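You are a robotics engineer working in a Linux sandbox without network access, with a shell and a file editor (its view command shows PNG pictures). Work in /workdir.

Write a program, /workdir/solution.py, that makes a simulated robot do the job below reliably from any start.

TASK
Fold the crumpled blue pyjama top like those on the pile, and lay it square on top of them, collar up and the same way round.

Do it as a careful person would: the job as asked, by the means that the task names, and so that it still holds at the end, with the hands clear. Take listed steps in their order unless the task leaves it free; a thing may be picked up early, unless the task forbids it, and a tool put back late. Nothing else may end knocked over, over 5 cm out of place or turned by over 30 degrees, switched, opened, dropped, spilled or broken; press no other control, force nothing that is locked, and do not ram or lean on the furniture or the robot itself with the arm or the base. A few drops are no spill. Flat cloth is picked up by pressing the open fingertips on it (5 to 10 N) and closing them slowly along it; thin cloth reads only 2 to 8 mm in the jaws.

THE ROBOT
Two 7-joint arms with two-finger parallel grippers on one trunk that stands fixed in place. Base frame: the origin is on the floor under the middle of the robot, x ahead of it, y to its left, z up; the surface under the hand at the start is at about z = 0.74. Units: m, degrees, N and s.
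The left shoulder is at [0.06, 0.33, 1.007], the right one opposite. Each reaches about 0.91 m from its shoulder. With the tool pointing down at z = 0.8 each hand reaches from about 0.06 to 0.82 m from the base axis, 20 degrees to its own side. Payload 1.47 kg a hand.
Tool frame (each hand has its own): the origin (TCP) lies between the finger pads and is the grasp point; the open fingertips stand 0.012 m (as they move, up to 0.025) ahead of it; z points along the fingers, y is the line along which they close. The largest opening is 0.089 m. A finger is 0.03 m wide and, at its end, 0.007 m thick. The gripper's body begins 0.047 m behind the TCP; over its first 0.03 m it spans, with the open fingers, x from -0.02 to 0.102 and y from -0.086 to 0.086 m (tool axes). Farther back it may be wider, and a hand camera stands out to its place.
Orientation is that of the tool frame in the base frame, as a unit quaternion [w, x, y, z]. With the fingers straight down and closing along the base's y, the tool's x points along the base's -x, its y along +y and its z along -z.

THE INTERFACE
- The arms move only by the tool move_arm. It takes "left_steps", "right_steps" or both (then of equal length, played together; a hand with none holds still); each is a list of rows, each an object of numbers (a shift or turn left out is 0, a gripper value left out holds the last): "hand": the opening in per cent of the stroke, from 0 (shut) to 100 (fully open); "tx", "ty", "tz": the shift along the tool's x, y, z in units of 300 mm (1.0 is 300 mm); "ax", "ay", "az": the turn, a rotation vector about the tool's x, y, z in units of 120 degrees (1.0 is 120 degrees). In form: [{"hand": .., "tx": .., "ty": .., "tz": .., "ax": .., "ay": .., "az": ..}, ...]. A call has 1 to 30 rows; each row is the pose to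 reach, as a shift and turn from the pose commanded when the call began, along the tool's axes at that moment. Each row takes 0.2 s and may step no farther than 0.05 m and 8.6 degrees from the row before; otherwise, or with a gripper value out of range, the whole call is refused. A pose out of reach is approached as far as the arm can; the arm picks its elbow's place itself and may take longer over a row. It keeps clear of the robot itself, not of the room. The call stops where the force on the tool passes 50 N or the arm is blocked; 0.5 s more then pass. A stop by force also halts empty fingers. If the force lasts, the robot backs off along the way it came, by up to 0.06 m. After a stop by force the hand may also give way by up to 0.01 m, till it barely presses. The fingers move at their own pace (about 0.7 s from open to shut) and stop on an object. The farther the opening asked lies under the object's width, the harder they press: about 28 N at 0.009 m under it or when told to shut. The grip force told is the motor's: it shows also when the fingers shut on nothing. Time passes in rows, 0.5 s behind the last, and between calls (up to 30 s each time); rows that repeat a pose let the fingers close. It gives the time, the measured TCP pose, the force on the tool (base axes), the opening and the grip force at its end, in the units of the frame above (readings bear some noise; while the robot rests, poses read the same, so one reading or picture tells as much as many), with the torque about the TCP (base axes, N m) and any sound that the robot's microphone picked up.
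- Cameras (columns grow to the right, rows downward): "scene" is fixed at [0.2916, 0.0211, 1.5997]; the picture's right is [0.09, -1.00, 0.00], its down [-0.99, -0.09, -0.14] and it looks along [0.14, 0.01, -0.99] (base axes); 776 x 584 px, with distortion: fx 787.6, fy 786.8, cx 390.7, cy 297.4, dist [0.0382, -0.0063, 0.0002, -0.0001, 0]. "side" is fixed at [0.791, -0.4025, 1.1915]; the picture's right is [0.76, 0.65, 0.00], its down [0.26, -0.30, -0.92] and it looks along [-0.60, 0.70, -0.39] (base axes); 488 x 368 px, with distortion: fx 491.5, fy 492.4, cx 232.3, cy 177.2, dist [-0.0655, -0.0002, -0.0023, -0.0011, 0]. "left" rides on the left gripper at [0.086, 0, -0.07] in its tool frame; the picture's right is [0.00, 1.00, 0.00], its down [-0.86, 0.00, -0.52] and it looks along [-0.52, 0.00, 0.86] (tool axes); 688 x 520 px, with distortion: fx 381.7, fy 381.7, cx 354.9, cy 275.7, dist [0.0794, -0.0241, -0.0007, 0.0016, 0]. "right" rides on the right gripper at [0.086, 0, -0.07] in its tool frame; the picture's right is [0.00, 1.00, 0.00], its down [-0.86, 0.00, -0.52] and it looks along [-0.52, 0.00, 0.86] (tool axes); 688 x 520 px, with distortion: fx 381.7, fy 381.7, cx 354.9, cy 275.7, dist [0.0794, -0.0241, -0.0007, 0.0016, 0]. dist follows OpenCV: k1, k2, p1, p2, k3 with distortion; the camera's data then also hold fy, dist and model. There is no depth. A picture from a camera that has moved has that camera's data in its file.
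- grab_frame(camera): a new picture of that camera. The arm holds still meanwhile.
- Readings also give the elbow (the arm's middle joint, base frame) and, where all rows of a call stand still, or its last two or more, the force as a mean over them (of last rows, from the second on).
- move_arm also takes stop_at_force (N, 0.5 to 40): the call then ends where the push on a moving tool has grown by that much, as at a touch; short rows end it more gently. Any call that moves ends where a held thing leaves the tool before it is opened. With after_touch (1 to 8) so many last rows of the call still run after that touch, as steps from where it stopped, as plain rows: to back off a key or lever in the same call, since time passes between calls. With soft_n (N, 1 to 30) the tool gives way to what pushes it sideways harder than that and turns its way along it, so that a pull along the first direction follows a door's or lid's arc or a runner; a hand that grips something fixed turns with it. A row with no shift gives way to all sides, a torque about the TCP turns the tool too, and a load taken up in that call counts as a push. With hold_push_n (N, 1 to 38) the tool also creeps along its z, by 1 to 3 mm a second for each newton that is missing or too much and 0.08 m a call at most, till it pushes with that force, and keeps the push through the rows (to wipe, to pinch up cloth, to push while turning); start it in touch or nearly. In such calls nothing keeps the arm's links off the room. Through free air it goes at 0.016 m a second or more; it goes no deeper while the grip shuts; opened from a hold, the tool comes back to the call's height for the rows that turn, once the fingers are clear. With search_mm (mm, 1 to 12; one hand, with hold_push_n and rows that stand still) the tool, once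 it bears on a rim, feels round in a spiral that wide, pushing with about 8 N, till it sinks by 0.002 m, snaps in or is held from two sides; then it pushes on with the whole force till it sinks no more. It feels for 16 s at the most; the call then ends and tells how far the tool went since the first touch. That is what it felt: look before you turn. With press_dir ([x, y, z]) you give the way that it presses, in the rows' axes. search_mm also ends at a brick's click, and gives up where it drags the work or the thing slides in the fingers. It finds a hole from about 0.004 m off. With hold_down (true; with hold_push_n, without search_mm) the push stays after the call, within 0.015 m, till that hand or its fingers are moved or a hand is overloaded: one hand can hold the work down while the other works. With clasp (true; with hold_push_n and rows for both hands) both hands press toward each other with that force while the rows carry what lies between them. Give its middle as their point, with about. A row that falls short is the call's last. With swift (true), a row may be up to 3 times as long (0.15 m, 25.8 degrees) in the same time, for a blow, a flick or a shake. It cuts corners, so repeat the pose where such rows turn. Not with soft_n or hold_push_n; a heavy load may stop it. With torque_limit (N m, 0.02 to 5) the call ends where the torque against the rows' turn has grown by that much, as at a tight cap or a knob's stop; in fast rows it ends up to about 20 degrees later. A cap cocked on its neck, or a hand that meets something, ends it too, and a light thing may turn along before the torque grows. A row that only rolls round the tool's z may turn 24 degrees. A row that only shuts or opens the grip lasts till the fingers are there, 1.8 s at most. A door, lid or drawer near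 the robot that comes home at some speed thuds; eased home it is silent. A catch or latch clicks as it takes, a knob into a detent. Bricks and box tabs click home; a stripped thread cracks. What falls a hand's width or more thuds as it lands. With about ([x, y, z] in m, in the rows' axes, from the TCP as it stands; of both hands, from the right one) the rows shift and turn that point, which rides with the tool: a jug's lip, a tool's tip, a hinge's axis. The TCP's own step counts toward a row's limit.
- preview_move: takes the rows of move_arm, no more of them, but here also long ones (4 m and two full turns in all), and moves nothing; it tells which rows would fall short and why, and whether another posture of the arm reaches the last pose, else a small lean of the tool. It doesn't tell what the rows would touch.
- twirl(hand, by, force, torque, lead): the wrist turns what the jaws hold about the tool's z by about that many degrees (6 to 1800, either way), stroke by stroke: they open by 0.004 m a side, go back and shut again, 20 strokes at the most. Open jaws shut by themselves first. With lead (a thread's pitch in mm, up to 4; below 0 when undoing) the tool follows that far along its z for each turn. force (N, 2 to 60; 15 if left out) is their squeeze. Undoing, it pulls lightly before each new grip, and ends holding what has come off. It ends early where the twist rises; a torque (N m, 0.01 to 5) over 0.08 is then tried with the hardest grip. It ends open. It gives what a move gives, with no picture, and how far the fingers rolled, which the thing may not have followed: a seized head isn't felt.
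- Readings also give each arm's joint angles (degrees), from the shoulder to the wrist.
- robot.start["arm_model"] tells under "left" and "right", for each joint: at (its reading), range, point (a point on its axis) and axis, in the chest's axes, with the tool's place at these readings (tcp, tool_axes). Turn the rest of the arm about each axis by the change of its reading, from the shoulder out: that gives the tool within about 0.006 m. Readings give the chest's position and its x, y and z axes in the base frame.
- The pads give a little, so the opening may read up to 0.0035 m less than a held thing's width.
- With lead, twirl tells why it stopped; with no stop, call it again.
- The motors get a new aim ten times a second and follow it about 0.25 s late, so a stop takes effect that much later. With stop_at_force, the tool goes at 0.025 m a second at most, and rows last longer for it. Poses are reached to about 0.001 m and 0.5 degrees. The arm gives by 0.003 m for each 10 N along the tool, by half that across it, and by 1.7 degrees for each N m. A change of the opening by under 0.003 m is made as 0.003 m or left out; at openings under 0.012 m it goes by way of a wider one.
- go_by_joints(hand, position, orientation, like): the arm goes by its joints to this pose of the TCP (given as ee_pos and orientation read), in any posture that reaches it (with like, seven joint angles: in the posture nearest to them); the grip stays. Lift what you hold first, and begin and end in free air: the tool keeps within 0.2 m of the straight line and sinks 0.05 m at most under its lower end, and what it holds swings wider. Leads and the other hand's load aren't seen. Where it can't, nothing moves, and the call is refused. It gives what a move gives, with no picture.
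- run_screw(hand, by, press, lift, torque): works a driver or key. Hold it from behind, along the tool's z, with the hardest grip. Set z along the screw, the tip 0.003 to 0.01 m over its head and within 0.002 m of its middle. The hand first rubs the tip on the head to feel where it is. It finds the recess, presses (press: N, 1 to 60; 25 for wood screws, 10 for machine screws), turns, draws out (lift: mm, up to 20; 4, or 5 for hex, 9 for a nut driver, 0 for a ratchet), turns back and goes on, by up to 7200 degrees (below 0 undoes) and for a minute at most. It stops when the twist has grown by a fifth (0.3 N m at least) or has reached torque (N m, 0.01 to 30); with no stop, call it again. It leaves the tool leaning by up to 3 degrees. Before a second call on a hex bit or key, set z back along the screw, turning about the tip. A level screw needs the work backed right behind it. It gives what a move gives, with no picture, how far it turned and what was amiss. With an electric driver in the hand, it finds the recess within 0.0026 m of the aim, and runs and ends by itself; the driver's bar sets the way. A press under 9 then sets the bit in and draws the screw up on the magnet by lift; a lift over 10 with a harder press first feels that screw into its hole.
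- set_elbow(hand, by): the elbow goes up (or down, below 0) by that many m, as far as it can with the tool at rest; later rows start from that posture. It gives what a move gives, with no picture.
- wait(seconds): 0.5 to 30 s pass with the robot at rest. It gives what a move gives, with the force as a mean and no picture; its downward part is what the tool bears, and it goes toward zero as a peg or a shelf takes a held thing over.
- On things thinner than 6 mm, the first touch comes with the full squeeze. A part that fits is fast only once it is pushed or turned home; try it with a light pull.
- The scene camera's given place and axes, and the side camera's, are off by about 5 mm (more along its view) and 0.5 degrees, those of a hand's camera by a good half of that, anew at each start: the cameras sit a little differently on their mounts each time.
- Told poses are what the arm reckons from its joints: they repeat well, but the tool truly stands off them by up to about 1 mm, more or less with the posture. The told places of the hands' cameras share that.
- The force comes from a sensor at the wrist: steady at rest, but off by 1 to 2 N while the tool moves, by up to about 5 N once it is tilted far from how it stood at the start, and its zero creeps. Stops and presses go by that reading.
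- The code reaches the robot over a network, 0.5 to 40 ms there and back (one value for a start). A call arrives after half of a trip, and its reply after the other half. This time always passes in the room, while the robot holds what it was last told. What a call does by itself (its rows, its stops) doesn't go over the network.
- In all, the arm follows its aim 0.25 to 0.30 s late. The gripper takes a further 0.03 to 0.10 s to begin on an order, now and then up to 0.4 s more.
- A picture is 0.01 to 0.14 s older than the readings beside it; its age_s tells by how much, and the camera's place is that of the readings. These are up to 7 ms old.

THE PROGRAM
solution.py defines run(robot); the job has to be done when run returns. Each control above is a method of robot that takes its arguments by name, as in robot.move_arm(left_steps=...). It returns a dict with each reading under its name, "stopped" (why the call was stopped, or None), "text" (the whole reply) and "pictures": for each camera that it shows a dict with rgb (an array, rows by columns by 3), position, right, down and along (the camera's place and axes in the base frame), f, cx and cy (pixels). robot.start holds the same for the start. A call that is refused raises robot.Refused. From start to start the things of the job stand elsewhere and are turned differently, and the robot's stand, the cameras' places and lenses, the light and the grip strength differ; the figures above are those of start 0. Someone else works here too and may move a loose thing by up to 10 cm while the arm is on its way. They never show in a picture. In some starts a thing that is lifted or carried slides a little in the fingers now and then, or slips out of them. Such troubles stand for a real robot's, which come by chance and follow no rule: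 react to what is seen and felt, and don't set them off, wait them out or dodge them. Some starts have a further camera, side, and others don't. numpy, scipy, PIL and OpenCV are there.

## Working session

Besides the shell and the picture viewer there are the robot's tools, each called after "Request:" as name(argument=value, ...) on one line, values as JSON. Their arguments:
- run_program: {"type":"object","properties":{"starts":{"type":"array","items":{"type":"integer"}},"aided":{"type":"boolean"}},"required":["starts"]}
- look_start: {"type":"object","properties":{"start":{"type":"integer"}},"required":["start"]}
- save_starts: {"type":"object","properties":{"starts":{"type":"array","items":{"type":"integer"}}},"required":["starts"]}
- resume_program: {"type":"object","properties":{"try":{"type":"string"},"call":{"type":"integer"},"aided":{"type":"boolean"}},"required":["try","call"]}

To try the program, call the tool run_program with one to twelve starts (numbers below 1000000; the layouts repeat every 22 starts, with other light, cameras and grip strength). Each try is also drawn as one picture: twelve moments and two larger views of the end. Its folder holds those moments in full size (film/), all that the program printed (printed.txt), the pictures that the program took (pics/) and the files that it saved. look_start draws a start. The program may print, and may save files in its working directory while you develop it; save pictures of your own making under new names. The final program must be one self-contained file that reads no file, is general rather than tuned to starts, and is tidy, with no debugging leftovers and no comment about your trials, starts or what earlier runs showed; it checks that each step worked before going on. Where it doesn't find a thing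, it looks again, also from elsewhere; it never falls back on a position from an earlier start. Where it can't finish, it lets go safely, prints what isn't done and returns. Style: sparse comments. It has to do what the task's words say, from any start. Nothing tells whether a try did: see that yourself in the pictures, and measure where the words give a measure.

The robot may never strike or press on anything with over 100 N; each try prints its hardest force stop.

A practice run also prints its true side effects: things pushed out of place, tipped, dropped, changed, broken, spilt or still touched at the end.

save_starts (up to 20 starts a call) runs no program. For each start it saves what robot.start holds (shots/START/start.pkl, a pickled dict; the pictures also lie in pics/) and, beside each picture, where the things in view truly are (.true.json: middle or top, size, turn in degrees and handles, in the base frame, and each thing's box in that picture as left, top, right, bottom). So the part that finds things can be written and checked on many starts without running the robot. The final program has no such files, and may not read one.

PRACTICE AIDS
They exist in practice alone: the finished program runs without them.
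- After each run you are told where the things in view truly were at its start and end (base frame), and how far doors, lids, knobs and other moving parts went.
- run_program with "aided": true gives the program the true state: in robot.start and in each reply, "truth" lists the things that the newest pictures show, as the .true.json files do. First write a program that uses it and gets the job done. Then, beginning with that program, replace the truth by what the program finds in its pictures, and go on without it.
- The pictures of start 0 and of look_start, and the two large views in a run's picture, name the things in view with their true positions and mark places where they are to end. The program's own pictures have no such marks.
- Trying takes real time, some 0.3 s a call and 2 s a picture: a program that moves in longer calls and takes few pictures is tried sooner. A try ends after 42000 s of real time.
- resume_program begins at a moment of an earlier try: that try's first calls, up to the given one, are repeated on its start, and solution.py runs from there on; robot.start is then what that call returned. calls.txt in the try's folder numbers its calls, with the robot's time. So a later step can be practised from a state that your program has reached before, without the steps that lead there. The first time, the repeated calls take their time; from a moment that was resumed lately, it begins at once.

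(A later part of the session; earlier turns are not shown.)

```bash
cd /workdir; cat src/a_head.py src/b_arms.py src/c_sight.py
```

```text
"""Spread a crumpled top, fold it like those on the pile and lay it on them.

A hand pose is [x, y, z, yaw, lean_x, lean_y]: the place of the shut fingertips,
the heading of the camera's side, and the way the fingers lean (degrees).
"""
import collections
import contextlib
import dataclasses
import itertools
import math

import cv2
import numpy as np
from scipy import ndimage, stats
from scipy.spatial.transform import Rotation

HANDS = ('left', 'right')
SIDE = {'left': 1, 'right': -1}
TIP = 0.025
STROKE = 0.089
TABLE_HEIGHT = 0.74


class Trouble(Exception):
    """A step failed; the job goes on from a new look."""


class GiveUp(Exception):
    """The job can't be finished."""


def unit(v):
    v = np.asarray(v, float)
    return v / np.maximum(np.linalg.norm(v, axis=-1, keepdims=True), 1e-9)


def length(v):
    return np.linalg.norm(v, axis=-1)


def across(v):
    return np.stack([-v[..., 1], v[..., 0]], -1)


def heading(v):
    return np.degrees(np.arctan2(v[..., 1], v[..., 0]))


def way(degrees):
    return np.stack([np.cos(np.radians(degrees)), np.sin(np.radians(degrees))], -1)


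def dot(a, b):
    return (a * b).sum(-1)


def turned(points, degrees):
    u = way(degrees)
    return points[..., :1] * u + points[..., 1:] * across(u)


def excess(value, scale):
    return (np.maximum(value, 0) / scale) ** 2


def wrap(degrees, period=360):
    return (degrees + period / 2) % period - period / 2


# ---------------------------------------------------------------- arms

UPPER_ARM, FOREARM, WRIST_OFFSET, HAND_LENGTH = 0.298, 0.351, 0.076, 0.272
HAND_BALLS = np.array([[0, 0, -0.025, 0.028], [0, 0.035, -0.09, 0.04], [0, -0.035, -0.09, 0.04],
                       [-0.01, 0, -0.135, 0.06], [0.095, 0, -0.11, 0.028], [0, 0, -0.2, 0.05],
                       [0, 0, -0.27, 0.058]])
ARM_RADII = np.r_[HAND_BALLS[:, 3], 0.072, 0.055, 0.055, 0.06, 0.072]
YAW_RANGE = 155
ELBOW_ROOM = 0.04


def tool_axes(poses):
    poses = np.atleast_2d(poses)
    lean = Rotation.from_rotvec(np.c_[poses[:, 5], -poses[:, 4], np.zeros(len(poses))], degrees=True)
    return (lean * Rotation.from_euler('z', poses[:, 3:4], degrees=True)).as_matrix() * [1, -1, -1]


def pose_of(tip, axes, about):
    """The pose with these tool axes whose yaw is nearest to `about`."""
    lean = unit(axes[:2, 2]) * math.degrees(math.acos(min(1.0, -axes[2, 2])))
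    yaw = heading((tool_axes(np.r_[tip, 0, lean])[0].T @ axes)[:2, 0] * [1, -1])
    return np.r_[tip, about + wrap(yaw - about), lean]


def lean_axis(poses):
    angle = np.radians(length(poses[:, 4:]))[:, None]
    return np.c_[unit(poses[:, 4:]) * np.sin(angle), -np.cos(angle)]


def shifted(pose, xy=(0.0, 0.0), z=0.0):
    return pose + np.r_[xy, z, 0, 0, 0]


def tip_retreat(gap):
    return 0.013 * (gap / STROKE) ** 2


def overhang(pose, gap):
    """How far the lowest corner of the fingers lies under the pose's point."""
    x, y, z = abs(tool_axes(pose)[0, 2])
    return max(0.008 * x, 0.0155 * x - 0.004 * z) + (gap / 2 + 0.007) * y - tip_retreat(gap) * z


class Arms:
    """Reach, clearance and motion of the two arms."""

    def __init__(self, robot):
        self.robot = robot
        self.state = dict(robot.start)
        self.shoulder = {'left': np.array([0.06, 0.33, 1.007]), 'right': np.array([0.06, -0.33, 1.007])}
        self.elbow_room = dict.fromkeys(HANDS, ELBOW_ROOM)

    def bearing(self, hand, points):
        return heading(np.asarray(points)[..., :2] - self.shoulder[hand][:2])

    def pose(self, hand):
        w, x, y, z = self.state[hand + '_orientation']
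        axes = Rotation.from_quat([x, y, z, w]).as_matrix()
        tip = np.array(self.state[hand + '_ee_pos']) + TIP * axes[:, 2]
        return pose_of(tip, axes, self.bearing(hand, tip) + SIDE[hand] * self.state[hand + '_joint angles'][6])

    def gap(self, hand):
        return self.state[hand + '_finger_gap']

    def force(self, hand):
        return np.array(self.state[hand + '_ft_force'])

    def limb(self, hand, poses):
        """The places of wrist and elbow, with the elbow up."""
        axis, shoulder = lean_axis(poses), self.shoulder[hand]
        flange = poses[:, :3] - HAND_LENGTH * axis
        out = unit((flange - shoulder) * [1, 1, 0])
        wrist = flange - WRIST_OFFSET * unit(out - dot(out, axis)[:, None] * axis)
        span = np.clip(length(wrist - shoulder), 0.1, UPPER_ARM + FOREARM - 1e-3)[:, None]
        chord = unit(wrist - shoulder)
        along = (UPPER_ARM ** 2 - FOREARM ** 2 + span ** 2) / (2 * span)
        up = unit([0, 0, 1] - chord[:, 2:] * chord)
        return wrist, shoulder + along * chord + np.sqrt(np.maximum(UPPER_ARM ** 2 - along ** 2, 0)) * up

    def extension(self, hand, poses):
        """The wrist's distance from the shoulder, a margin (degrees) from being cramped, and how far the elbow is back."""
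        wrist, elbow = self.limb(hand, poses)
        chord = wrist - self.shoulder[hand]
        slopes = [heading(np.c_[-v[:, 2], dot(v[:, :2], unit(chord[:, :2]))]) for v in (wrist - elbow, lean_axis(poses))]
        out, back = (dot(v[:, :2], way(self.bearing(hand, poses))) for v in (chord, self.shoulder[hand] - elbow))
        return length(chord), np.minimum(slopes[0] - slopes[1] - 18, (out - 0.15) * 200), back

    def reaches(self, hand, poses):
        poses = np.atleast_2d(poses)
        span, margin, _ = self.extension(hand, poses)
        return (span < 0.638) & (margin > 0) & (abs(poses[:, 3] - self.bearing(hand, poses)) < YAW_RANGE)

    def strain(self, hand, points, z=None):
        """A rough cost of having the hand at the points; without a height, of pinching there."""
        radius = length(points - self.shoulder[hand][:2])
        most = 0.845 if z is None else np.interp(z, [0.74, 1.0, 1.2, 1.3], [0.86, 0.88, 0.84, 0.78])
        return (excess(radius - most + 0.16, 0.1) + excess(0.33 - radius, 0.05)
                + (z is None) * excess(radius - 0.785, 0.02) + 50 * ((radius > most) | (points[..., 0] < 0.21)))

    def pair_strain(self, left, right, z=None):
        """A rough cost of having both hands at the points, each beside the other's arm."""
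        cost = self.strain('left', left, z) + self.strain('right', right, z)
        for hand, own, other in (('left', left, right), ('right', right, left)):
            arm, apart = unit(own - self.shoulder[hand][:2]), other - own
            beside = np.where(dot(apart, arm) > 0, length(apart), -SIDE[hand] * dot(apart, across(arm)))
            cost = cost + excess(np.minimum(0.25, length(apart)) - beside, 0.05)
        return cost

    def leaned(self, hand, poses):
        """The poses, leaning outward or inward as far as the arm's reach needs."""
        poses = np.array(np.atleast_2d(poses), float)
        outward = way(self.bearing(hand, poses))
        for _ in range(70):
            span, margin, back = self.extension(hand, poses)
            lean = dot(poses[:, 4:], outward)
            far = (span > 0.63) & (lean < np.where(poses[:, 2] > 0.9, 70, 52))
            near = ((margin < 6) | (back > self.elbow_room[hand])) & (span < 0.6) & (lean > -25)
            if not (far | near).any():
                break
            poses[:, 4:] += 1.5 * outward * (far * 1.0 - near)[:, None]
        return poses

    def balls(self, hand, poses):
        poses = np.atleast_2d(poses)
        wrist, elbow = self.limb(hand, poses)
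        forearm = wrist[:, None] + np.linspace(0, 1, 5)[:, None] * (elbow - wrist)[:, None]
        tool = poses[:, None, :3] + np.einsum('nij,kj->nki', tool_axes(poses), HAND_BALLS[:, :3])
        return np.concatenate([tool, forearm], 1)

    def clearance(self, poses):
        """The least room between the arms; a hand without poses stays where it is."""
        a, b = (self.balls(h, poses[h] if h in poses else self.pose(h)) for h in HANDS)
        return (length(a[:, :, None] - b[:, None]) - ARM_RADII[:, None] - ARM_RADII).min()

    def trace(self, keys, begin=None, step=0.045):
        """Poses, row by row, along the straight legs between the key poses."""
        keys = {h: np.vstack([begin[h] if begin else self.pose(h), k]) for h, k in keys.items()}
        count = min(len(k) for k in keys.values())
        ticks = np.linspace(0, count - 1, 16 * (count - 1) + 1)
        fine = {h: self.leaned(h, np.c_[[np.interp(ticks, range(count), c) for c in k.T]].T)
                for h, k in keys.items()}
        effort = np.zeros(len(ticks) - 1)
        for h, poses in fine.items():
            extra = poses - np.c_[[np.interp(ticks, range(count), c) for c in keys[h].T]].T
            poses -= extra[0] * np.maximum(0, 1 - ticks)[:, None]
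            change = np.diff(poses, axis=0)
            turn = np.hypot(change[:, 3], length(change[:, 4:]))
            effort = np.maximum(effort, np.maximum(length(change[:, :3]) / step, turn / 7.5))
        spent = np.r_[0, np.cumsum(effort + 1e-6)]
        marks = np.concatenate([np.linspace(a, b, max(1, math.ceil(b - a - 0.05)) + 1)[1:]
                                for a, b in zip(spent[:-1:16], spent[16::16])])
        return {h: np.c_[[np.interp(marks, spent, c) for c in poses.T]].T for h, poses in fine.items()}

    def feasible(self, rows, idle=None):
        return (all(self.reaches(h, poses).all() for h, poses in rows.items())
                and self.clearance({**(idle or {}), **rows}) > 0.012)

    def play(self, rows, gaps=None, **options):
        """Send poses row by row, with one opening or one for each row."""
        count = len(next(iter(rows.values())))
        for first in range(0, count, 30):
            steps = {}
            for hand, poses in rows.items():
                now = self.pose(hand)
                axes = tool_axes(now)[0]
                part = np.array(poses[first:first + 30])
                aims = tool_axes(part)
                shifts = (part[:, :3] - TIP * aims[:, :, 2] - now[:3] + TIP * axes[:, 2]) @ axes
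                turns = Rotation.from_matrix(axes.T @ aims).as_rotvec(degrees=True)
                values, last = np.c_[shifts / 0.3, turns / 120], np.zeros(6)
                for row in values:
                    change = row - last
                    last += change / max(1, length(change[:3]) * 0.3 / 0.049, length(change[3:]) * 120 / 8.4)
                    row[:] = last
                steps[hand + '_steps'] = [dict(zip(('tx', 'ty', 'tz', 'ax', 'ay', 'az'), row))
                                          for row in values.tolist()]
                if gaps is not None:
                    for row, gap in zip(steps[hand + '_steps'], np.broadcast_to(gaps, count)[first:]):
                        row['hand'] = min(100.0, 100 * float(gap) / STROKE)
            self.state = self.robot.move_arm(**steps, **options)
            if self.state['stopped'] and 'stop_at_force' not in options:
                raise Trouble(self.state['stopped'])

    def move(self, keys, gaps=None, step=0.045, **options):
        self.play(self.trace(keys, step=step), gaps, **options)

    def travel(self, goals, gaps=None):
        """Move through free air: together, else in turn, if need be by way of the parking places."""
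        least = min(0.006, self.clearance({}) - 0.003)
        parked = {h: [self.parked(h)] for h in HANDS}
        middle = np.mean([keys[0][:2] for keys in goals.values()], 0)
        above = {h: [shifted(keys[0], z=0.12), *keys] for h, keys in goals.items()}
        apart = {h: [shifted(keys[0], 0.07 * unit(keys[0][:2] - middle), 0.05), *keys] for h, keys in goals.items()}
        for ahead, goal in itertools.product(([], [parked], *([{h: parked[h]}] for h in HANDS)), (goals, above, apart)):
            for order in ([goal], *([{h: goal[h]} for h in hands] for hands in itertools.permutations(goal))):
                at, moves = {h: self.pose(h) for h in HANDS}, []
                for keys in ahead + order:
                    moves.append(self.trace(keys, at))
                    if self.clearance({**at, **moves[-1]}) <= least:
                        break
                    at.update({h: rows[-1] for h, rows in moves[-1].items()})
                else:
                    for rows in moves:
                        self.play(rows, gaps)
                    return
        raise Trouble('the arms are in each other\'s way')

    def parked(self, hand):
        return np.array([0.46, SIDE[hand] * 0.35, 1.16, 0, 0, 0])

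    def unwind(self, hand, pose):
        """Go to the pose with the elbow up and the wrist far from its limits."""
        pose = self.leaned(hand, pose)[0]
        axes = tool_axes(pose)[0]
        x, y, z, w = Rotation.from_matrix(axes).as_quat().tolist()
        bearing = float(self.bearing(hand, pose))
        like = [-SIDE[hand] * bearing, -10, 0, 95, 0, 65, SIDE[hand] * float(pose[3] - bearing)]
        try:
            self.state = self.robot.go_by_joints(hand=hand, position=(pose[:3] - TIP * axes[:, 2]).tolist(),
                                                 orientation=[w, x, y, z], like=like)
        except self.robot.Refused:
            self.travel({hand: [pose]})

    def elbow_astray(self, hand):
        return length(self.balls(hand, self.pose(hand))[0, -1] - self.state[hand + '_elbow']) > 0.09

    def raise_elbow(self, hand):
        if 35 < abs(self.state[hand + '_joint angles'][2]) < 145 or self.elbow_astray(hand):
            try:
                self.state = self.robot.set_elbow(hand=hand, by=0.15)
            except self.robot.Refused:
                pass

    def grip_choices(self, hand, spot, z, goal, turn=0.0):
        """Poses for a pinch at the spot with their costs, cheapest first; the hand goes on to the goal, turning."""
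        bearing = self.bearing(hand, spot.point)
        yaws = heading(spot.closing) + 90 + np.arange(-450, 450, 15.0)
        yaw, pitch, roll = (g.ravel() for g in np.meshgrid(
            yaws[abs(yaws - bearing) < YAW_RANGE - 4], np.arange(-25, 41, 5.0), np.unique([0, spot.roll / 2, spot.roll])))
        jaws = across(way(yaw))
        lean = way(yaw) * pitch[:, None] + jaws * (roll * (jaws @ spot.inward))[:, None]
        poses = np.c_[np.tile([*spot.point, z], (len(yaw), 1)), yaw, lean]
        twist = abs(yaw + turn - self.bearing(hand, goal))
        cost = (spot.care * (wrap(yaw - heading(spot.closing) - 90, 180) / 30) ** 2 + ((spot.roll - roll) / 20) ** 2
                + (pitch / 28) ** 2 + excess(abs(pitch) - 25, 6)
                + 0.3 * ((yaw - bearing) / 90) ** 2 + 0.3 * (twist / 90) ** 2 + excess(twist - YAW_RANGE + 8, 12))
        good = self.reaches(hand, poses) & self.reaches(hand, shifted(poses, z=0.05))
        order = np.argsort(cost[good])
        return poses[good][order], cost[good][order]

    def grips(self, choices, limit=6):
        """The cheapest unlike sets of pinch poses, with their costs, that keep the hands apart."""
        if not all(len(cost) for _, cost in choices.values()):
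            return []
        if len(choices) == 1:
            (hand, (poses, cost)), = choices.items()
            ranked = ((c, {hand: p}) for p, c in zip(poses, cost))
        else:
            ranked = self.grip_pairs(*choices['left'], *choices['right'])
        found = []
        for cost, poses in ranked:
            if all(max(abs(poses[h][3:] - other[h][3:]).max() for h in poses) > 19 for _, other in found):
                found.append((cost, poses))
                if len(found) == limit:
                    break
        return found

    def grip_pairs(self, left, left_cost, right, right_cost):
        a, b = self.balls('left', left[:160]), self.balls('right', right[:160])
        total = left_cost[:160, None] + right_cost[:160]
        order = np.argsort(total, axis=None)
        for batch in np.array_split(order, max(1, len(order) // 500)):
            i, j = np.unravel_index(batch, total.shape)
            room = (length(a[i][:, :, None] - b[j][:, None]) - ARM_RADII[:, None] - ARM_RADII).min((1, 2))
            for k in np.flatnonzero(room > 0.02):
                yield total[i[k], j[k]], {'left': left[i[k]], 'right': right[j[k]]}


# ---------------------------------------------------------------- pictures

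CELL = 0.002
MAP_X, MAP_Y = np.arange(0.1, 1.15, CELL), np.arange(-1.1, 1.1, CELL)
HAND_CAMERA = np.array([0.086, 0.0, -0.07 - TIP])


def to_cells(points):
    """Base x, y -> column, row of the table map."""
    return (np.asarray(points)[..., ::-1] - [MAP_Y[0], MAP_X[0]]) / CELL


def from_cells(cells):
    return (np.asarray(cells, float) * CELL + [MAP_Y[0], MAP_X[0]])[..., ::-1]


def sample(layer, points, order=1):
    cells = to_cells(points)
    return ndimage.map_coordinates(layer, [cells[..., 1], cells[..., 0]], order=order, mode='nearest')


def project(picture, points):
    offset = (points - picture['position']).astype(np.float32)
    depth = np.maximum(offset @ picture['along'].astype(np.float32), 1e-3)
    x, y = (offset @ picture[k].astype(np.float32) / depth for k in ('right', 'down'))
    k1, k2, p1, p2, k3 = map(float, picture.get('dist', np.zeros(5)))
    r2 = np.minimum(x * x + y * y, 2.0)
    gain = 1 + r2 * (k1 + r2 * (k2 + r2 * k3))
    u = picture['cx'] + picture['f'] * (x * gain + 2 * p1 * x * y + p2 * (r2 + 2 * x * x))
    v = picture['cy'] + picture.get('fy', picture['f']) * (y * gain + p1 * (r2 + 2 * y * y) + 2 * p2 * x * y)
    return u.astype(np.float32), v.astype(np.float32)


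def unproject(picture, pixels, z):
    lens = np.array([[picture['f'], 0, picture['cx']], [0, picture.get('fy', picture['f']), picture['cy']], [0, 0, 1]])
    flat = cv2.undistortPoints(np.asarray(pixels, float).reshape(-1, 1, 2), lens,
                               np.asarray(picture.get('dist', np.zeros(5)), float))[:, 0]
    rays = picture['along'] + flat[:, :1] * picture['right'] + flat[:, 1:] * picture['down']
    return (picture['position'] + rays * (z - picture['position'][2]) / rays[:, 2:])[:, :2]


def past_fingers(picture):
    """The pixels of a hand camera's picture that the open fingers leave free."""
    rows, columns = picture['rgb'].shape[:2]
    free = np.zeros((rows, columns), np.uint8)
    free[5:-3, 3:-3] = 1
    for side in (1, -1):
        edge = np.array([[0.32, 0.135], [0.255, 0.33], [0.34, 0.8], [1.2, 0.8], [0.52, 0.135]]) * [side, 1]
        cv2.fillPoly(free, [np.int32(edge * picture['f'] + [picture['cx'], picture['cy']])], 0)
    return free


def blueness(rgb):
    r, g, b = cv2.split(cv2.GaussianBlur(rgb.astype(np.float32), (0, 0), 0.8))
    return np.clip(0.5 + (b - 0.8 * r - 0.2 * g - 3) / (b + r + 14) * 4 - 0.1, 0, 1)


def greenness(rgb):
    r, g, b = cv2.split(cv2.GaussianBlur(rgb.astype(np.float32), (0, 0), 0.8))
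    return np.clip(0.5 + (g - np.maximum(r, b) - 2) / (g + 14) * 6, 0, 1)


def print_warmth(rgb):
    """How warm the colour is where blue cloth lies round it."""
    cloth = cv2.morphologyEx(np.uint8(blueness(rgb) > 0.5), cv2.MORPH_CLOSE, np.ones((15, 15), np.uint8))
    cloth = cv2.erode(np.uint8(ndimage.binary_fill_holes(cloth)), np.ones((5, 5), np.uint8))
    r, g, b = cv2.split(cv2.GaussianBlur(rgb.astype(np.float32), (0, 0), 0.8))
    return np.where(cloth, (np.minimum(r, 1.2 * g) - b) / (b + r + 14), np.float32(-0.3))


def plain(rgb):
    """One where the picture shows a warm, even surface."""
    soft = np.log(cv2.GaussianBlur(rgb.astype(np.float32), (0, 0), 1.5) + 12)
    slope = np.hypot(cv2.Sobel(soft, -1, 1, 0), cv2.Sobel(soft, -1, 0, 1)).max(2) / 8
    return ((slope < 0.011) & (soft[..., 0] > soft[..., 2])).astype(np.float32)


class Map:
    """Hand camera pictures laid on a level plane."""

    def __init__(self, pictures, z):
        self.pictures = pictures
        plane = np.stack([*np.meshgrid(MAP_X, MAP_Y, indexing='ij'), np.full((len(MAP_X), len(MAP_Y)), z)], -1)
        self.lookups, self.weights = [], []
        for picture in pictures:
            lookup = project(picture, plane)
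            steep = (picture['position'][2] - z) / length(plane - picture['position'])
            self.lookups.append(lookup)
            self.weights.append(cv2.remap(past_fingers(picture), *lookup, cv2.INTER_NEAREST) * steep ** 12)
        self.seen = sum(self.weights) > 0

    def layers(self, measure):
        return [cv2.remap(measure(p['rgb']), *lookup, cv2.INTER_LINEAR)
                for p, lookup in zip(self.pictures, self.lookups)]

    def layer(self, measure):
        return sum(w * part for w, part in zip(self.weights, self.layers(measure))) / (sum(self.weights) + 1e-12)


def grown(mask, by):
    """The mask widened by so many metres, or shrunk if below zero."""
    size = 2 * round(abs(by) / CELL) + 1
    disc = cv2.getStructuringElement(cv2.MORPH_ELLIPSE, (size, size))
    return (cv2.dilate if by > 0 else cv2.erode)(mask.astype(np.uint8), disc) > 0


def largest(mask):
    labels, count = ndimage.label(mask)
    return labels == 1 + np.argmax(np.bincount(labels.ravel())[1:]) if count else mask


def solid(mask):
    return ndimage.binary_fill_holes(largest(grown(grown(grown(mask, -0.002), 0.006), -0.004)))


def resample(loop, spacing):
    loop = np.vstack([loop, loop[:1]])
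    run = np.r_[0, np.cumsum(length(np.diff(loop, axis=0)))]
    marks = np.arange(0, run[-1], spacing)
    return np.c_[np.interp(marks, run, loop[:, 0]), np.interp(marks, run, loop[:, 1])]


def signed_distance(mask):
    mask = mask.astype(np.uint8)
    outside, inside = (cv2.distanceTransform(m, cv2.DIST_L2, 5) for m in (1 - mask, mask))
    return np.where(mask, 0.5 - inside, outside - 0.5) * CELL


class Blob:
    """A silhouette on the map; cloth that hangs over the table's brink is not part of it."""

    def __init__(self, mask, brink):
        self.mask, self.brink = mask, brink
        self.motif = None
        self.area = mask.sum() * CELL ** 2
        self.centre = from_cells(np.argwhere(mask).mean(0)[::-1])
        self.distance = signed_distance(mask)
        contour = max(cv2.findContours(mask.astype(np.uint8), cv2.RETR_EXTERNAL, cv2.CHAIN_APPROX_NONE)[0], key=len)
        smooth = ndimage.gaussian_filter1d(from_cells(contour[:, 0]), 1.0, axis=0, mode='wrap')
        self.outline = resample(smooth, 0.003)

    def with_motif(self, warm):
        """The silhouette with the light print of the top's front in it, if that shows."""
        inside = self.distance < -0.005
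        light = warm > np.median(warm[inside]) + 0.13
        if (light & inside).sum() * CELL ** 2 < 6e-5:
            return self
        notch = grown(grown(self.mask, 0.04), -0.04) & grown(light & inside, 0.045)
        whole = Blob(self.mask | notch, self.brink)
        whole.motif = from_cells(np.median(np.argwhere(light & (whole.distance < -0.005)), 0)[::-1])
        return whole

    def tips(self, arm=9):
        """Convex corners of the outline as (point, inward direction, angle), sharpest first."""
        before, after = (unit(np.roll(self.outline, k, 0) - self.outline) for k in (arm, -arm))
        inward = unit(before + after)
        angle = np.degrees(np.arccos(np.clip((before * after).sum(1), -1, 1)))
        angle[sample(self.distance, self.outline + 0.008 * inward) > 0] = 180
        sharpest = (angle == ndimage.minimum_filter1d(angle, 13, mode='wrap')) & (angle < 145)
        return sorted(((self.outline[i], inward[i], angle[i]) for i in np.flatnonzero(sharpest)), key=lambda t: t[2])

    def ends(self):
        """The two points of the outline that lie farthest apart."""
        apart = length(self.outline[:, None] - self.outline)
        return self.outline[list(np.unravel_index(np.argmax(apart), apart.shape))]

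    def inward(self, point, reach=0.05):
        cloth = from_cells(np.argwhere(self.mask)[:, ::-1])
        return unit(cloth[length(cloth - point) < reach].mean(0) - point)

    def corner(self, guess, inward, within):
        """The outermost point of the outline near a guess."""
        away = length(self.outline - guess)
        near = away < max(within, away.min() + 0.015)
        return self.outline[near][np.argmin((self.outline[near] - guess) @ inward + 0.25 * away[near])]

    def edge(self, origin, outward, span):
        """The straight line along the outline's side beyond a stretch through the origin: middle and normal."""
        along = across(outward)
        marks = np.linspace(-span / 2, span / 2, 25)
        rays = origin + marks[:, None, None] * along + np.arange(0, 0.35, 0.001)[:, None] * outward
        inside = sample(self.distance, rays) < 0
        reach = (inside * np.arange(inside.shape[1])).max(1) * 0.001
        slope, middle = stats.theilslopes(reach, marks, method='joint')[:2]
        return origin + middle * outward, unit(outward - slope * along)


class Box:
    """The rectangle of a folded top; its axis points to the collar."""

    def __init__(self, blob, axis):
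        self.blob, self.centre = blob, blob.centre
        for _ in range(2):
            (left, left_way), (right, right_way) = (blob.edge(self.centre, s * across(axis), 0.12) for s in (1, -1))
            axis = unit(across(right_way - left_way))
            self.centre = (left + right) / 2
        self.axis, self.width = axis, (left - right) @ across(axis)
        along = (blob.outline - self.centre) @ axis
        foot = (blob.edge(self.centre, -axis, 0.12)[0] - self.centre) @ axis
        self.length = along.max() - foot
        self.centre = self.centre + axis * (along.max() + foot) / 2
        self.fill = blob.area / (self.width * self.length)
        self.spill = (abs(self.own(blob.outline)) - [self.length / 2, self.width / 2]).max()

    def own(self, points):
        return turned(points - self.centre, -heading(self.axis))

    def place(self, along, aside=0.0):
        return self.centre + along * self.axis + aside * across(self.axis)

    def corners(self):
        return np.array([self.place(a * self.length, b * self.width) for a in (0.5, -0.5) for b in (0.5, -0.5)])


def collar_way(blob):
    """The way to a folded top's collar: the end of its long axis that has the emptier corners."""
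    corners = cv2.boxPoints(cv2.minAreaRect(blob.outline.astype(np.float32)))
    axis = unit(max(np.diff(corners[:3], axis=0), key=length))
    empty = sample(blob.distance, corners) * np.sign((corners - blob.centre) @ axis)
    return axis * np.sign(empty.sum())
```

```bash
cd /workdir; cat src/d_shirt.py src/e_eyes.py
```

```text
# ---------------------------------------------------------------- the top's pattern

HALF_PATTERN = np.array([[0, -0.208], [0.155, -0.208], [0.157, 0.046], [0.196, 0.038], [0.241, 0.113],
                         [0.19, 0.148], [0.14, 0.175], [0.05, 0.215], [0, 0.205]])
PATTERN = np.vstack([HALF_PATTERN, HALF_PATTERN[-2:0:-1] * [-1, 1]])
PATTERN_RIM = resample(PATTERN, 0.025)
FINE_RIM = resample(PATTERN, 0.008)
HEM_LINE, COLLAR_LINE = HALF_PATTERN[:, 1].min(), HALF_PATTERN[:, 1].max()
MOTIF = np.array([0.0, 0.076])
CORNERS = {(name, side): (HALF_PATTERN[corner] * [side, 1], unit(np.multiply(inward, [side, 1])))
           for side in (1, -1) for name, corner, inward in (('hem', 1, (-1, 1)), ('cuff', 4, (-1, -0.15)))}
UNFOLDED = 1.0


def pattern_layer():
    mask = np.zeros((501, 501), np.uint8)
    cv2.fillPoly(mask, [np.int32(np.round((PATTERN / CELL + 250) * 16))], 1, shift=4)
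    return signed_distance(mask)


PATTERN_DISTANCE = pattern_layer()


def pattern_distance(points):
    cells = points / CELL + 250
    return ndimage.map_coordinates(PATTERN_DISTANCE, [cells[..., 1], cells[..., 0]], order=1, mode='nearest')


def mirrored(points, normal, offset):
    return points - 2 * (dot(points, normal) - offset)[..., None] * normal


def folded(points, normal, offset):
    return points - 2 * np.maximum(dot(points, normal) - offset, 0)[..., None] * normal


def loss(errors):
    return np.log1p((errors / 0.008) ** 2).mean(-1)


def best_guess(misfits, guesses):
    """Robust least squares from several guesses at once."""
    steps = np.array([0.002, 0.002, 0.6, 0.6, 0.002])
    for _ in range(20):
        errors = misfits(guesses)
        slopes = np.stack([misfits(guesses + s) - errors for s in np.diag(steps)], -1)
        weighted = (slopes / (1 + (errors[..., None] / 0.008) ** 2)).transpose(0, 2, 1)
        change = np.linalg.solve(weighted @ slopes + 1e-6 * np.eye(5), weighted @ errors[..., None])
        guesses = guesses - change[..., 0] * steps
    errors = misfits(guesses)
    best = np.argmin(loss(errors))
    return guesses[best], errors[best]


def rim_misfits(guesses, blob, rim):
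    """For rows of x, y, turn, heading and offset of a crease: how far the rim lies outside the silhouette."""
    rim = guesses[:, None, :2] + turned(folded(rim, way(guesses[:, 3:4]), guesses[:, 4:5]), guesses[:, 2:3])
    hanging = np.maximum(blob.brink + 0.006 - rim[..., 0], 0)
    rim[..., 0] += hanging
    outside = sample(blob.distance, rim)
    free = np.where(guesses[:, 4:5] > UNFOLDED / 2, 0.09, 0.03)
    return np.where(hanging > 0, np.maximum(outside, 0), outside) + 0.25 * np.maximum(hanging - free, 0)


def misfits(guesses, blob, outline):
    """How far the pattern lies outside the silhouette, and the outline off the pattern's."""
    normal, offset = way(guesses[:, 3:4]), guesses[:, 4:5]
    points = turned(outline - guesses[:, None, :2], -guesses[:, 2:3])
    layers = np.minimum(pattern_distance(points), pattern_distance(mirrored(points, normal, offset)))
    apart = np.maximum(layers, dot(points, normal) - offset)
    return np.c_[np.maximum(rim_misfits(guesses, blob, PATTERN_RIM), 0),
                 np.where(outline[:, 0] < blob.brink + 0.008, np.maximum(apart, 0), apart)]


class Fit:
    """The pattern, flat or folded once, laid over a silhouette."""

    def __init__(self, blob, guess, errors):
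        self.blob, self.guess = blob, guess
        self.centre, self.turn, self.normal, self.offset = guess[:2], guess[2], way(guess[3]), guess[4]
        self.error, self.worst = loss(errors), abs(errors).max()

    @classmethod
    def search(cls, blob, guesses):
        outline, guesses = resample(blob.outline, 0.018), np.array(guesses, float)
        guesses = guesses[np.argsort(loss(misfits(guesses, blob, outline[::2])))[:40]]
        return cls(blob, *best_guess(lambda g: misfits(g, blob, outline), guesses))

    @classmethod
    def flat(cls, blob):
        return cls.search(blob, [[*blob.centre, turn, 0, UNFOLDED] for turn in range(0, 360, 15)])

    @classmethod
    def creased(cls, blob):
        grid = np.stack(np.meshgrid(*[np.arange(-0.25, 0.25, 0.015)] * 2), -1).reshape(-1, 2)
        cloth = grid[pattern_distance(grid) < 0]
        guesses = []
        for crease, offset in itertools.product(range(-90, 270, 15), np.arange(0, 0.2, 0.03)):
            normal = way(crease)
            points = folded(cloth, normal, offset)
            twice = pattern_distance(mirrored(cloth, normal, offset)) < 0
            middle = np.average(points, 0, 1 / (1 + twice))
            guesses += [[*(blob.centre - turned(middle, turn)), turn, crease, offset] for turn in range(0, 360, 15)]
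        return cls.search(blob, guesses)

    def followed(self, blob, crease, normal):
        """The flat fit, moved along with the part of the outline that a fold has left as it was."""
        outline = resample(self.blob.outline, 0.008)
        rim = self.own(outline[((outline - crease) @ normal < -0.025) & (outline[:, 0] > blob.brink + 0.008)])
        return Fit(blob, *best_guess(lambda g: rim_misfits(g, blob, rim), self.guess[None]))

    def place(self, points):
        return self.centre + turned(folded(np.asarray(points, float), self.normal, self.offset), self.turn)

    def own(self, points):
        return turned(points - self.centre, -self.turn)

    def missing(self, points):
        return rim_misfits(self.guess[None], self.blob, np.atleast_2d(points))[0]

    def crease_distance(self, point):
        """How far the point lies in the part that is turned over."""
        return point @ self.normal - self.offset

    def doubled(self, point):
        return pattern_distance(mirrored(point, self.normal, self.offset)[None])[0] < 0.015

    def front_chance(self):
        """The chance that the part which isn't turned over lies front up."""
        shows = 1.0 if self.blob.motif is not None else 0.3 if self.doubled(MOTIF) else 0.0
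        return 0.5 - (shows - 0.5) * np.clip(self.crease_distance(MOTIF) / 0.025, -1, 1)

    def agrees(self):
        return self.blob.motif is None or length(self.blob.motif - self.place(MOTIF)) < 0.06

# ---------------------------------------------------------------- looking and feeling

class Bench:
    """What is known of the table and the pile."""

    def __init__(self, robot, arms):
        self.robot, self.arms = robot, arms
        self.height = TABLE_HEIGHT
        self.pile_height = TABLE_HEIGHT + 0.04
        self.edge = 0.0
        self.sides = (-1.0, 1.0)
        self.pile = self.pile_mask = self.middle = self.workplace = self.surface = None
        self.roomy = self.clear = self.off_pile = None

    def viewpoint(self, hand, target, aside, height=0.6):
        """The pose from which the hand's camera sees the target above the fingers."""
        shoulder = self.arms.shoulder[hand]
        y = np.clip(target[1] + aside, shoulder[1] - 0.4, shoulder[1] + 0.4)
        x = np.clip(target[0] - height / 5, 0.43, 0.56 + (0.6 - height) / 2)
        pose = np.array([x, y, self.height + height, 0, 19 + math.degrees(math.atan2(target[0] - x, height)), 0])
        pose[:3] -= tool_axes(pose)[0] @ HAND_CAMERA
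        return pose

    def shoot(self, poses):
        for hand, pose in poses.items():
            if self.arms.elbow_astray(hand) or abs(self.arms.state[hand + '_joint angles'][6]) > 165:
                self.arms.unwind(hand, self.arms.parked(hand))
        self.arms.travel({hand: [pose] for hand, pose in poses.items()}, STROKE)
        return [self.robot.grab_frame(camera=hand)['pictures'][hand] for hand in poses]

    def overview(self, target, spread=0.135):
        poses = {h: self.viewpoint(h, target, SIDE[h] * spread) for h in HANDS}
        return self.shoot(poses)

    def silhouette(self, pictures, measure, z):
        """The largest patch of a colour, and a place at its rim that no picture shows."""
        view = Map(pictures, z)
        mask = solid((view.layer(measure) > 0.5) & (MAP_X > self.edge)[:, None])
        if mask.sum() * CELL ** 2 < 0.008:
            return view, None, None
        hidden = np.argwhere(grown(mask, 0.006) & ~view.seen)
        return view, Blob(mask, self.edge), from_cells(hidden[len(hidden) // 2][::-1]) if len(hidden) else None

    def find(self, pictures, measure, z, name):
        """Look from further places till the patch is seen whole."""
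        pictures = list(pictures)
        sweep = [(x, y) for y in (0.0, -0.45, 0.45) for x in (0.4, 0.75)]
        for tries in range(len(sweep) + 3):
            view, blob, hidden = self.silhouette(pictures, measure, z)
            if blob and (hidden is None or tries >= 3 + 6 - len(sweep)):
                return view, blob
            if not blob and not sweep:
                break
            pictures += self.overview(hidden if blob else sweep.pop(0))
        raise GiveUp(f'the {name} was not found')

    def survey(self):
        y = np.mean([self.arms.pose(h)[1] for h in HANDS])
        for hand in HANDS:
            self.arms.unwind(hand, self.viewpoint(hand, (0.72, y), SIDE[hand] * 0.2))
        pictures = self.overview((0.72, y), 0.2) + self.overview((0.32, y), 0.2)
        view, heap = self.find(pictures, blueness, self.height + 0.01, 'blue top')
        view, green = self.find(view.pictures, greenness, self.pile_height, 'pile')
        view = Map(view.pictures, self.height)
        known = grown(heap.mask, 0.035) | grown(green.mask, 0.045)
        even = grown(grown(view.layer(plain) > 0.5, 0.002), -0.002)
        patches = ndimage.label(grown(even & ~known, -0.01))[0]
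        touching = np.bincount(patches[grown(known, 0.02)])
        touching[0] = 0
        table = grown(np.isin(patches, np.flatnonzero(touching > 0.2 * touching.max())), 0.01)
        columns = table[:, table.any(0) & ~grown(known, 0.01).any(0)]
        self.edge = np.median(MAP_X[columns.argmax(0)]) - 0.005
        self.surface = grown(grown(table | known | (MAP_X < self.edge + 0.02)[:, None], 0.014), -0.014)
        self.roomy = signed_distance(self.surface)
        self.sides = MAP_Y[table.any(0)][[0, -1]]
        for hand, side in zip(HANDS, self.sides[::-1]):
            self.arms.elbow_room[hand] = max(ELBOW_ROOM, SIDE[hand] * (side - self.arms.shoulder[hand][1]))
        self.note_pile(green.mask)
        self.middle = heap.centre
        self.feel_table(heap)
        self.feel_pile(green.centre)

    def note_pile(self, mask):
        self.pile_mask, self.off_pile = mask, signed_distance(mask)
        self.clear = signed_distance(self.surface & ~grown(mask, 0.02))
        line = np.c_[np.full(len(MAP_Y), max(self.edge + 0.2, 0.5)), MAP_Y]
        cramped = excess(sample(self.clear, line) + 0.22, 0.05) + self.off_table_sides(line)
        self.workplace = line[np.argmin(cramped + (MAP_Y / 0.3) ** 2)]

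    def off_table_sides(self, points):
        """A cost of having a raised hand near the table's ends, beyond which nothing is known."""
        return excess(np.maximum(self.sides[0] - points[..., 1], points[..., 1] - self.sides[1]) + 0.3, 0.06)

    def crease_strain(self, corners):
        """A cost of having the folded top's crease between these corners, where a finger has to get under it."""
        return (excess(sample(self.clear, corners) + 0.045, 0.012) + excess(self.edge + 0.04 - corners[..., 0], 0.01)).max(0)

    def floor(self, point):
        """The highest that the surface under cloth seen at this point may be."""
        return self.pile_height if sample(self.off_pile, point[None])[0] < 0.03 else self.height

    def nearest_hand(self, point):
        return min(HANDS, key=lambda h: length(point - self.arms.shoulder[h][:2]))

    def alone(self, hand):
        """Get the other hand out of the way."""
        other, = set(HANDS) - {hand}
        self.arms.travel({other: [self.arms.parked(other)]})

    def touch(self, point, top):
        """The height of the surface at a point, felt from above."""
        hand = self.nearest_hand(point)
        self.alone(hand)
        pose = self.arms.leaned(hand, np.r_[point, top, self.arms.bearing(hand, point), 0, 0])[0]
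        self.arms.travel({hand: [shifted(pose, z=0.08), pose]}, 0.0)
        self.arms.play({hand: [shifted(pose, z=-d) for d in np.arange(0.003, 0.09, 0.003)]}, stop_at_force=2)
        felt, touched = self.arms.pose(hand), self.arms.state['stopped']
        self.arms.move({hand: [shifted(felt, z=0.12)]}, STROKE)
        if not touched:
            raise GiveUp('the surface was not felt')
        return felt[2] - overhang(felt, 0.0)

    def feel_table(self, heap):
        ring = heap.centre + way(np.arange(0, 360, 15)) * (length(heap.outline - heap.centre).max() + 0.05)
        ring = ring[(sample(self.clear, ring) < -0.04) & (ring[:, 0] > self.edge + 0.05)]
        if len(ring):
            spot = min(ring, key=lambda p: self.arms.strain(self.nearest_hand(p), p))
            felt = self.touch(spot, self.height + 0.03)
            if abs(felt - self.height) < 0.015:
                self.height = felt

    def feel_pile(self, near):
        for _ in range(3):
            self.measure_pile(near)
            near = self.pile.centre
            felt = self.touch(near, self.height + 0.085)
            if felt > self.height + 0.015:
                self.pile_height = felt
                return
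        raise GiveUp('the pile was not felt')

    def close_views(self, point, z):
        hand = self.nearest_hand(point)
        self.alone(hand)
        return [self.shoot({hand: self.viewpoint(hand, point, aside, 0.42 + z - self.height)})[0]
                for aside in (0.11, -0.11)]

    def measure_pile(self, near):
        view, green = self.find(self.close_views(near, self.pile_height), greenness, self.pile_height, 'pile')
        self.pile = Box(green, collar_way(green))
        self.note_pile(green.mask)

    def blue(self, pictures, z):
        view, blob = self.find(pictures, blueness, z, 'blue top')
        return view, blob.with_motif(np.where(view.seen, view.layer(print_warmth), -1))

    def look(self, thickness=0.006):
        """The blue top's silhouette."""
        target = (np.clip(self.middle[0], self.edge + 0.22, self.edge + 0.3), self.middle[1])
        view, blob = self.blue(self.overview(target), self.height + thickness)
        self.middle = blob.centre
        green = solid(Map(view.pictures, self.pile_height).layer(greenness) > 0.5)
        if green.sum() > 0.8 * self.pile_mask.sum():
            self.note_pile(green)
        return blob

    def look_on_pile(self):
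        """The folded top's rectangle on the pile."""
        z = self.pile_height + 0.012
        view, blob = self.blue(self.close_views(self.pile.centre, z), z)
        green = Map(view.pictures, self.pile_height).layer(greenness) > 0.5
        stray = largest(grown(green & (self.off_pile > 0.012) & (self.off_pile < 0.12), -0.002))
        if stray.sum() * CELL ** 2 > 5e-4:
            self.note_pile(self.pile_mask | grown(stray, 0.016))
            raise Trouble('the pile has been moved')
        return Box(blob, self.pile.axis)
```

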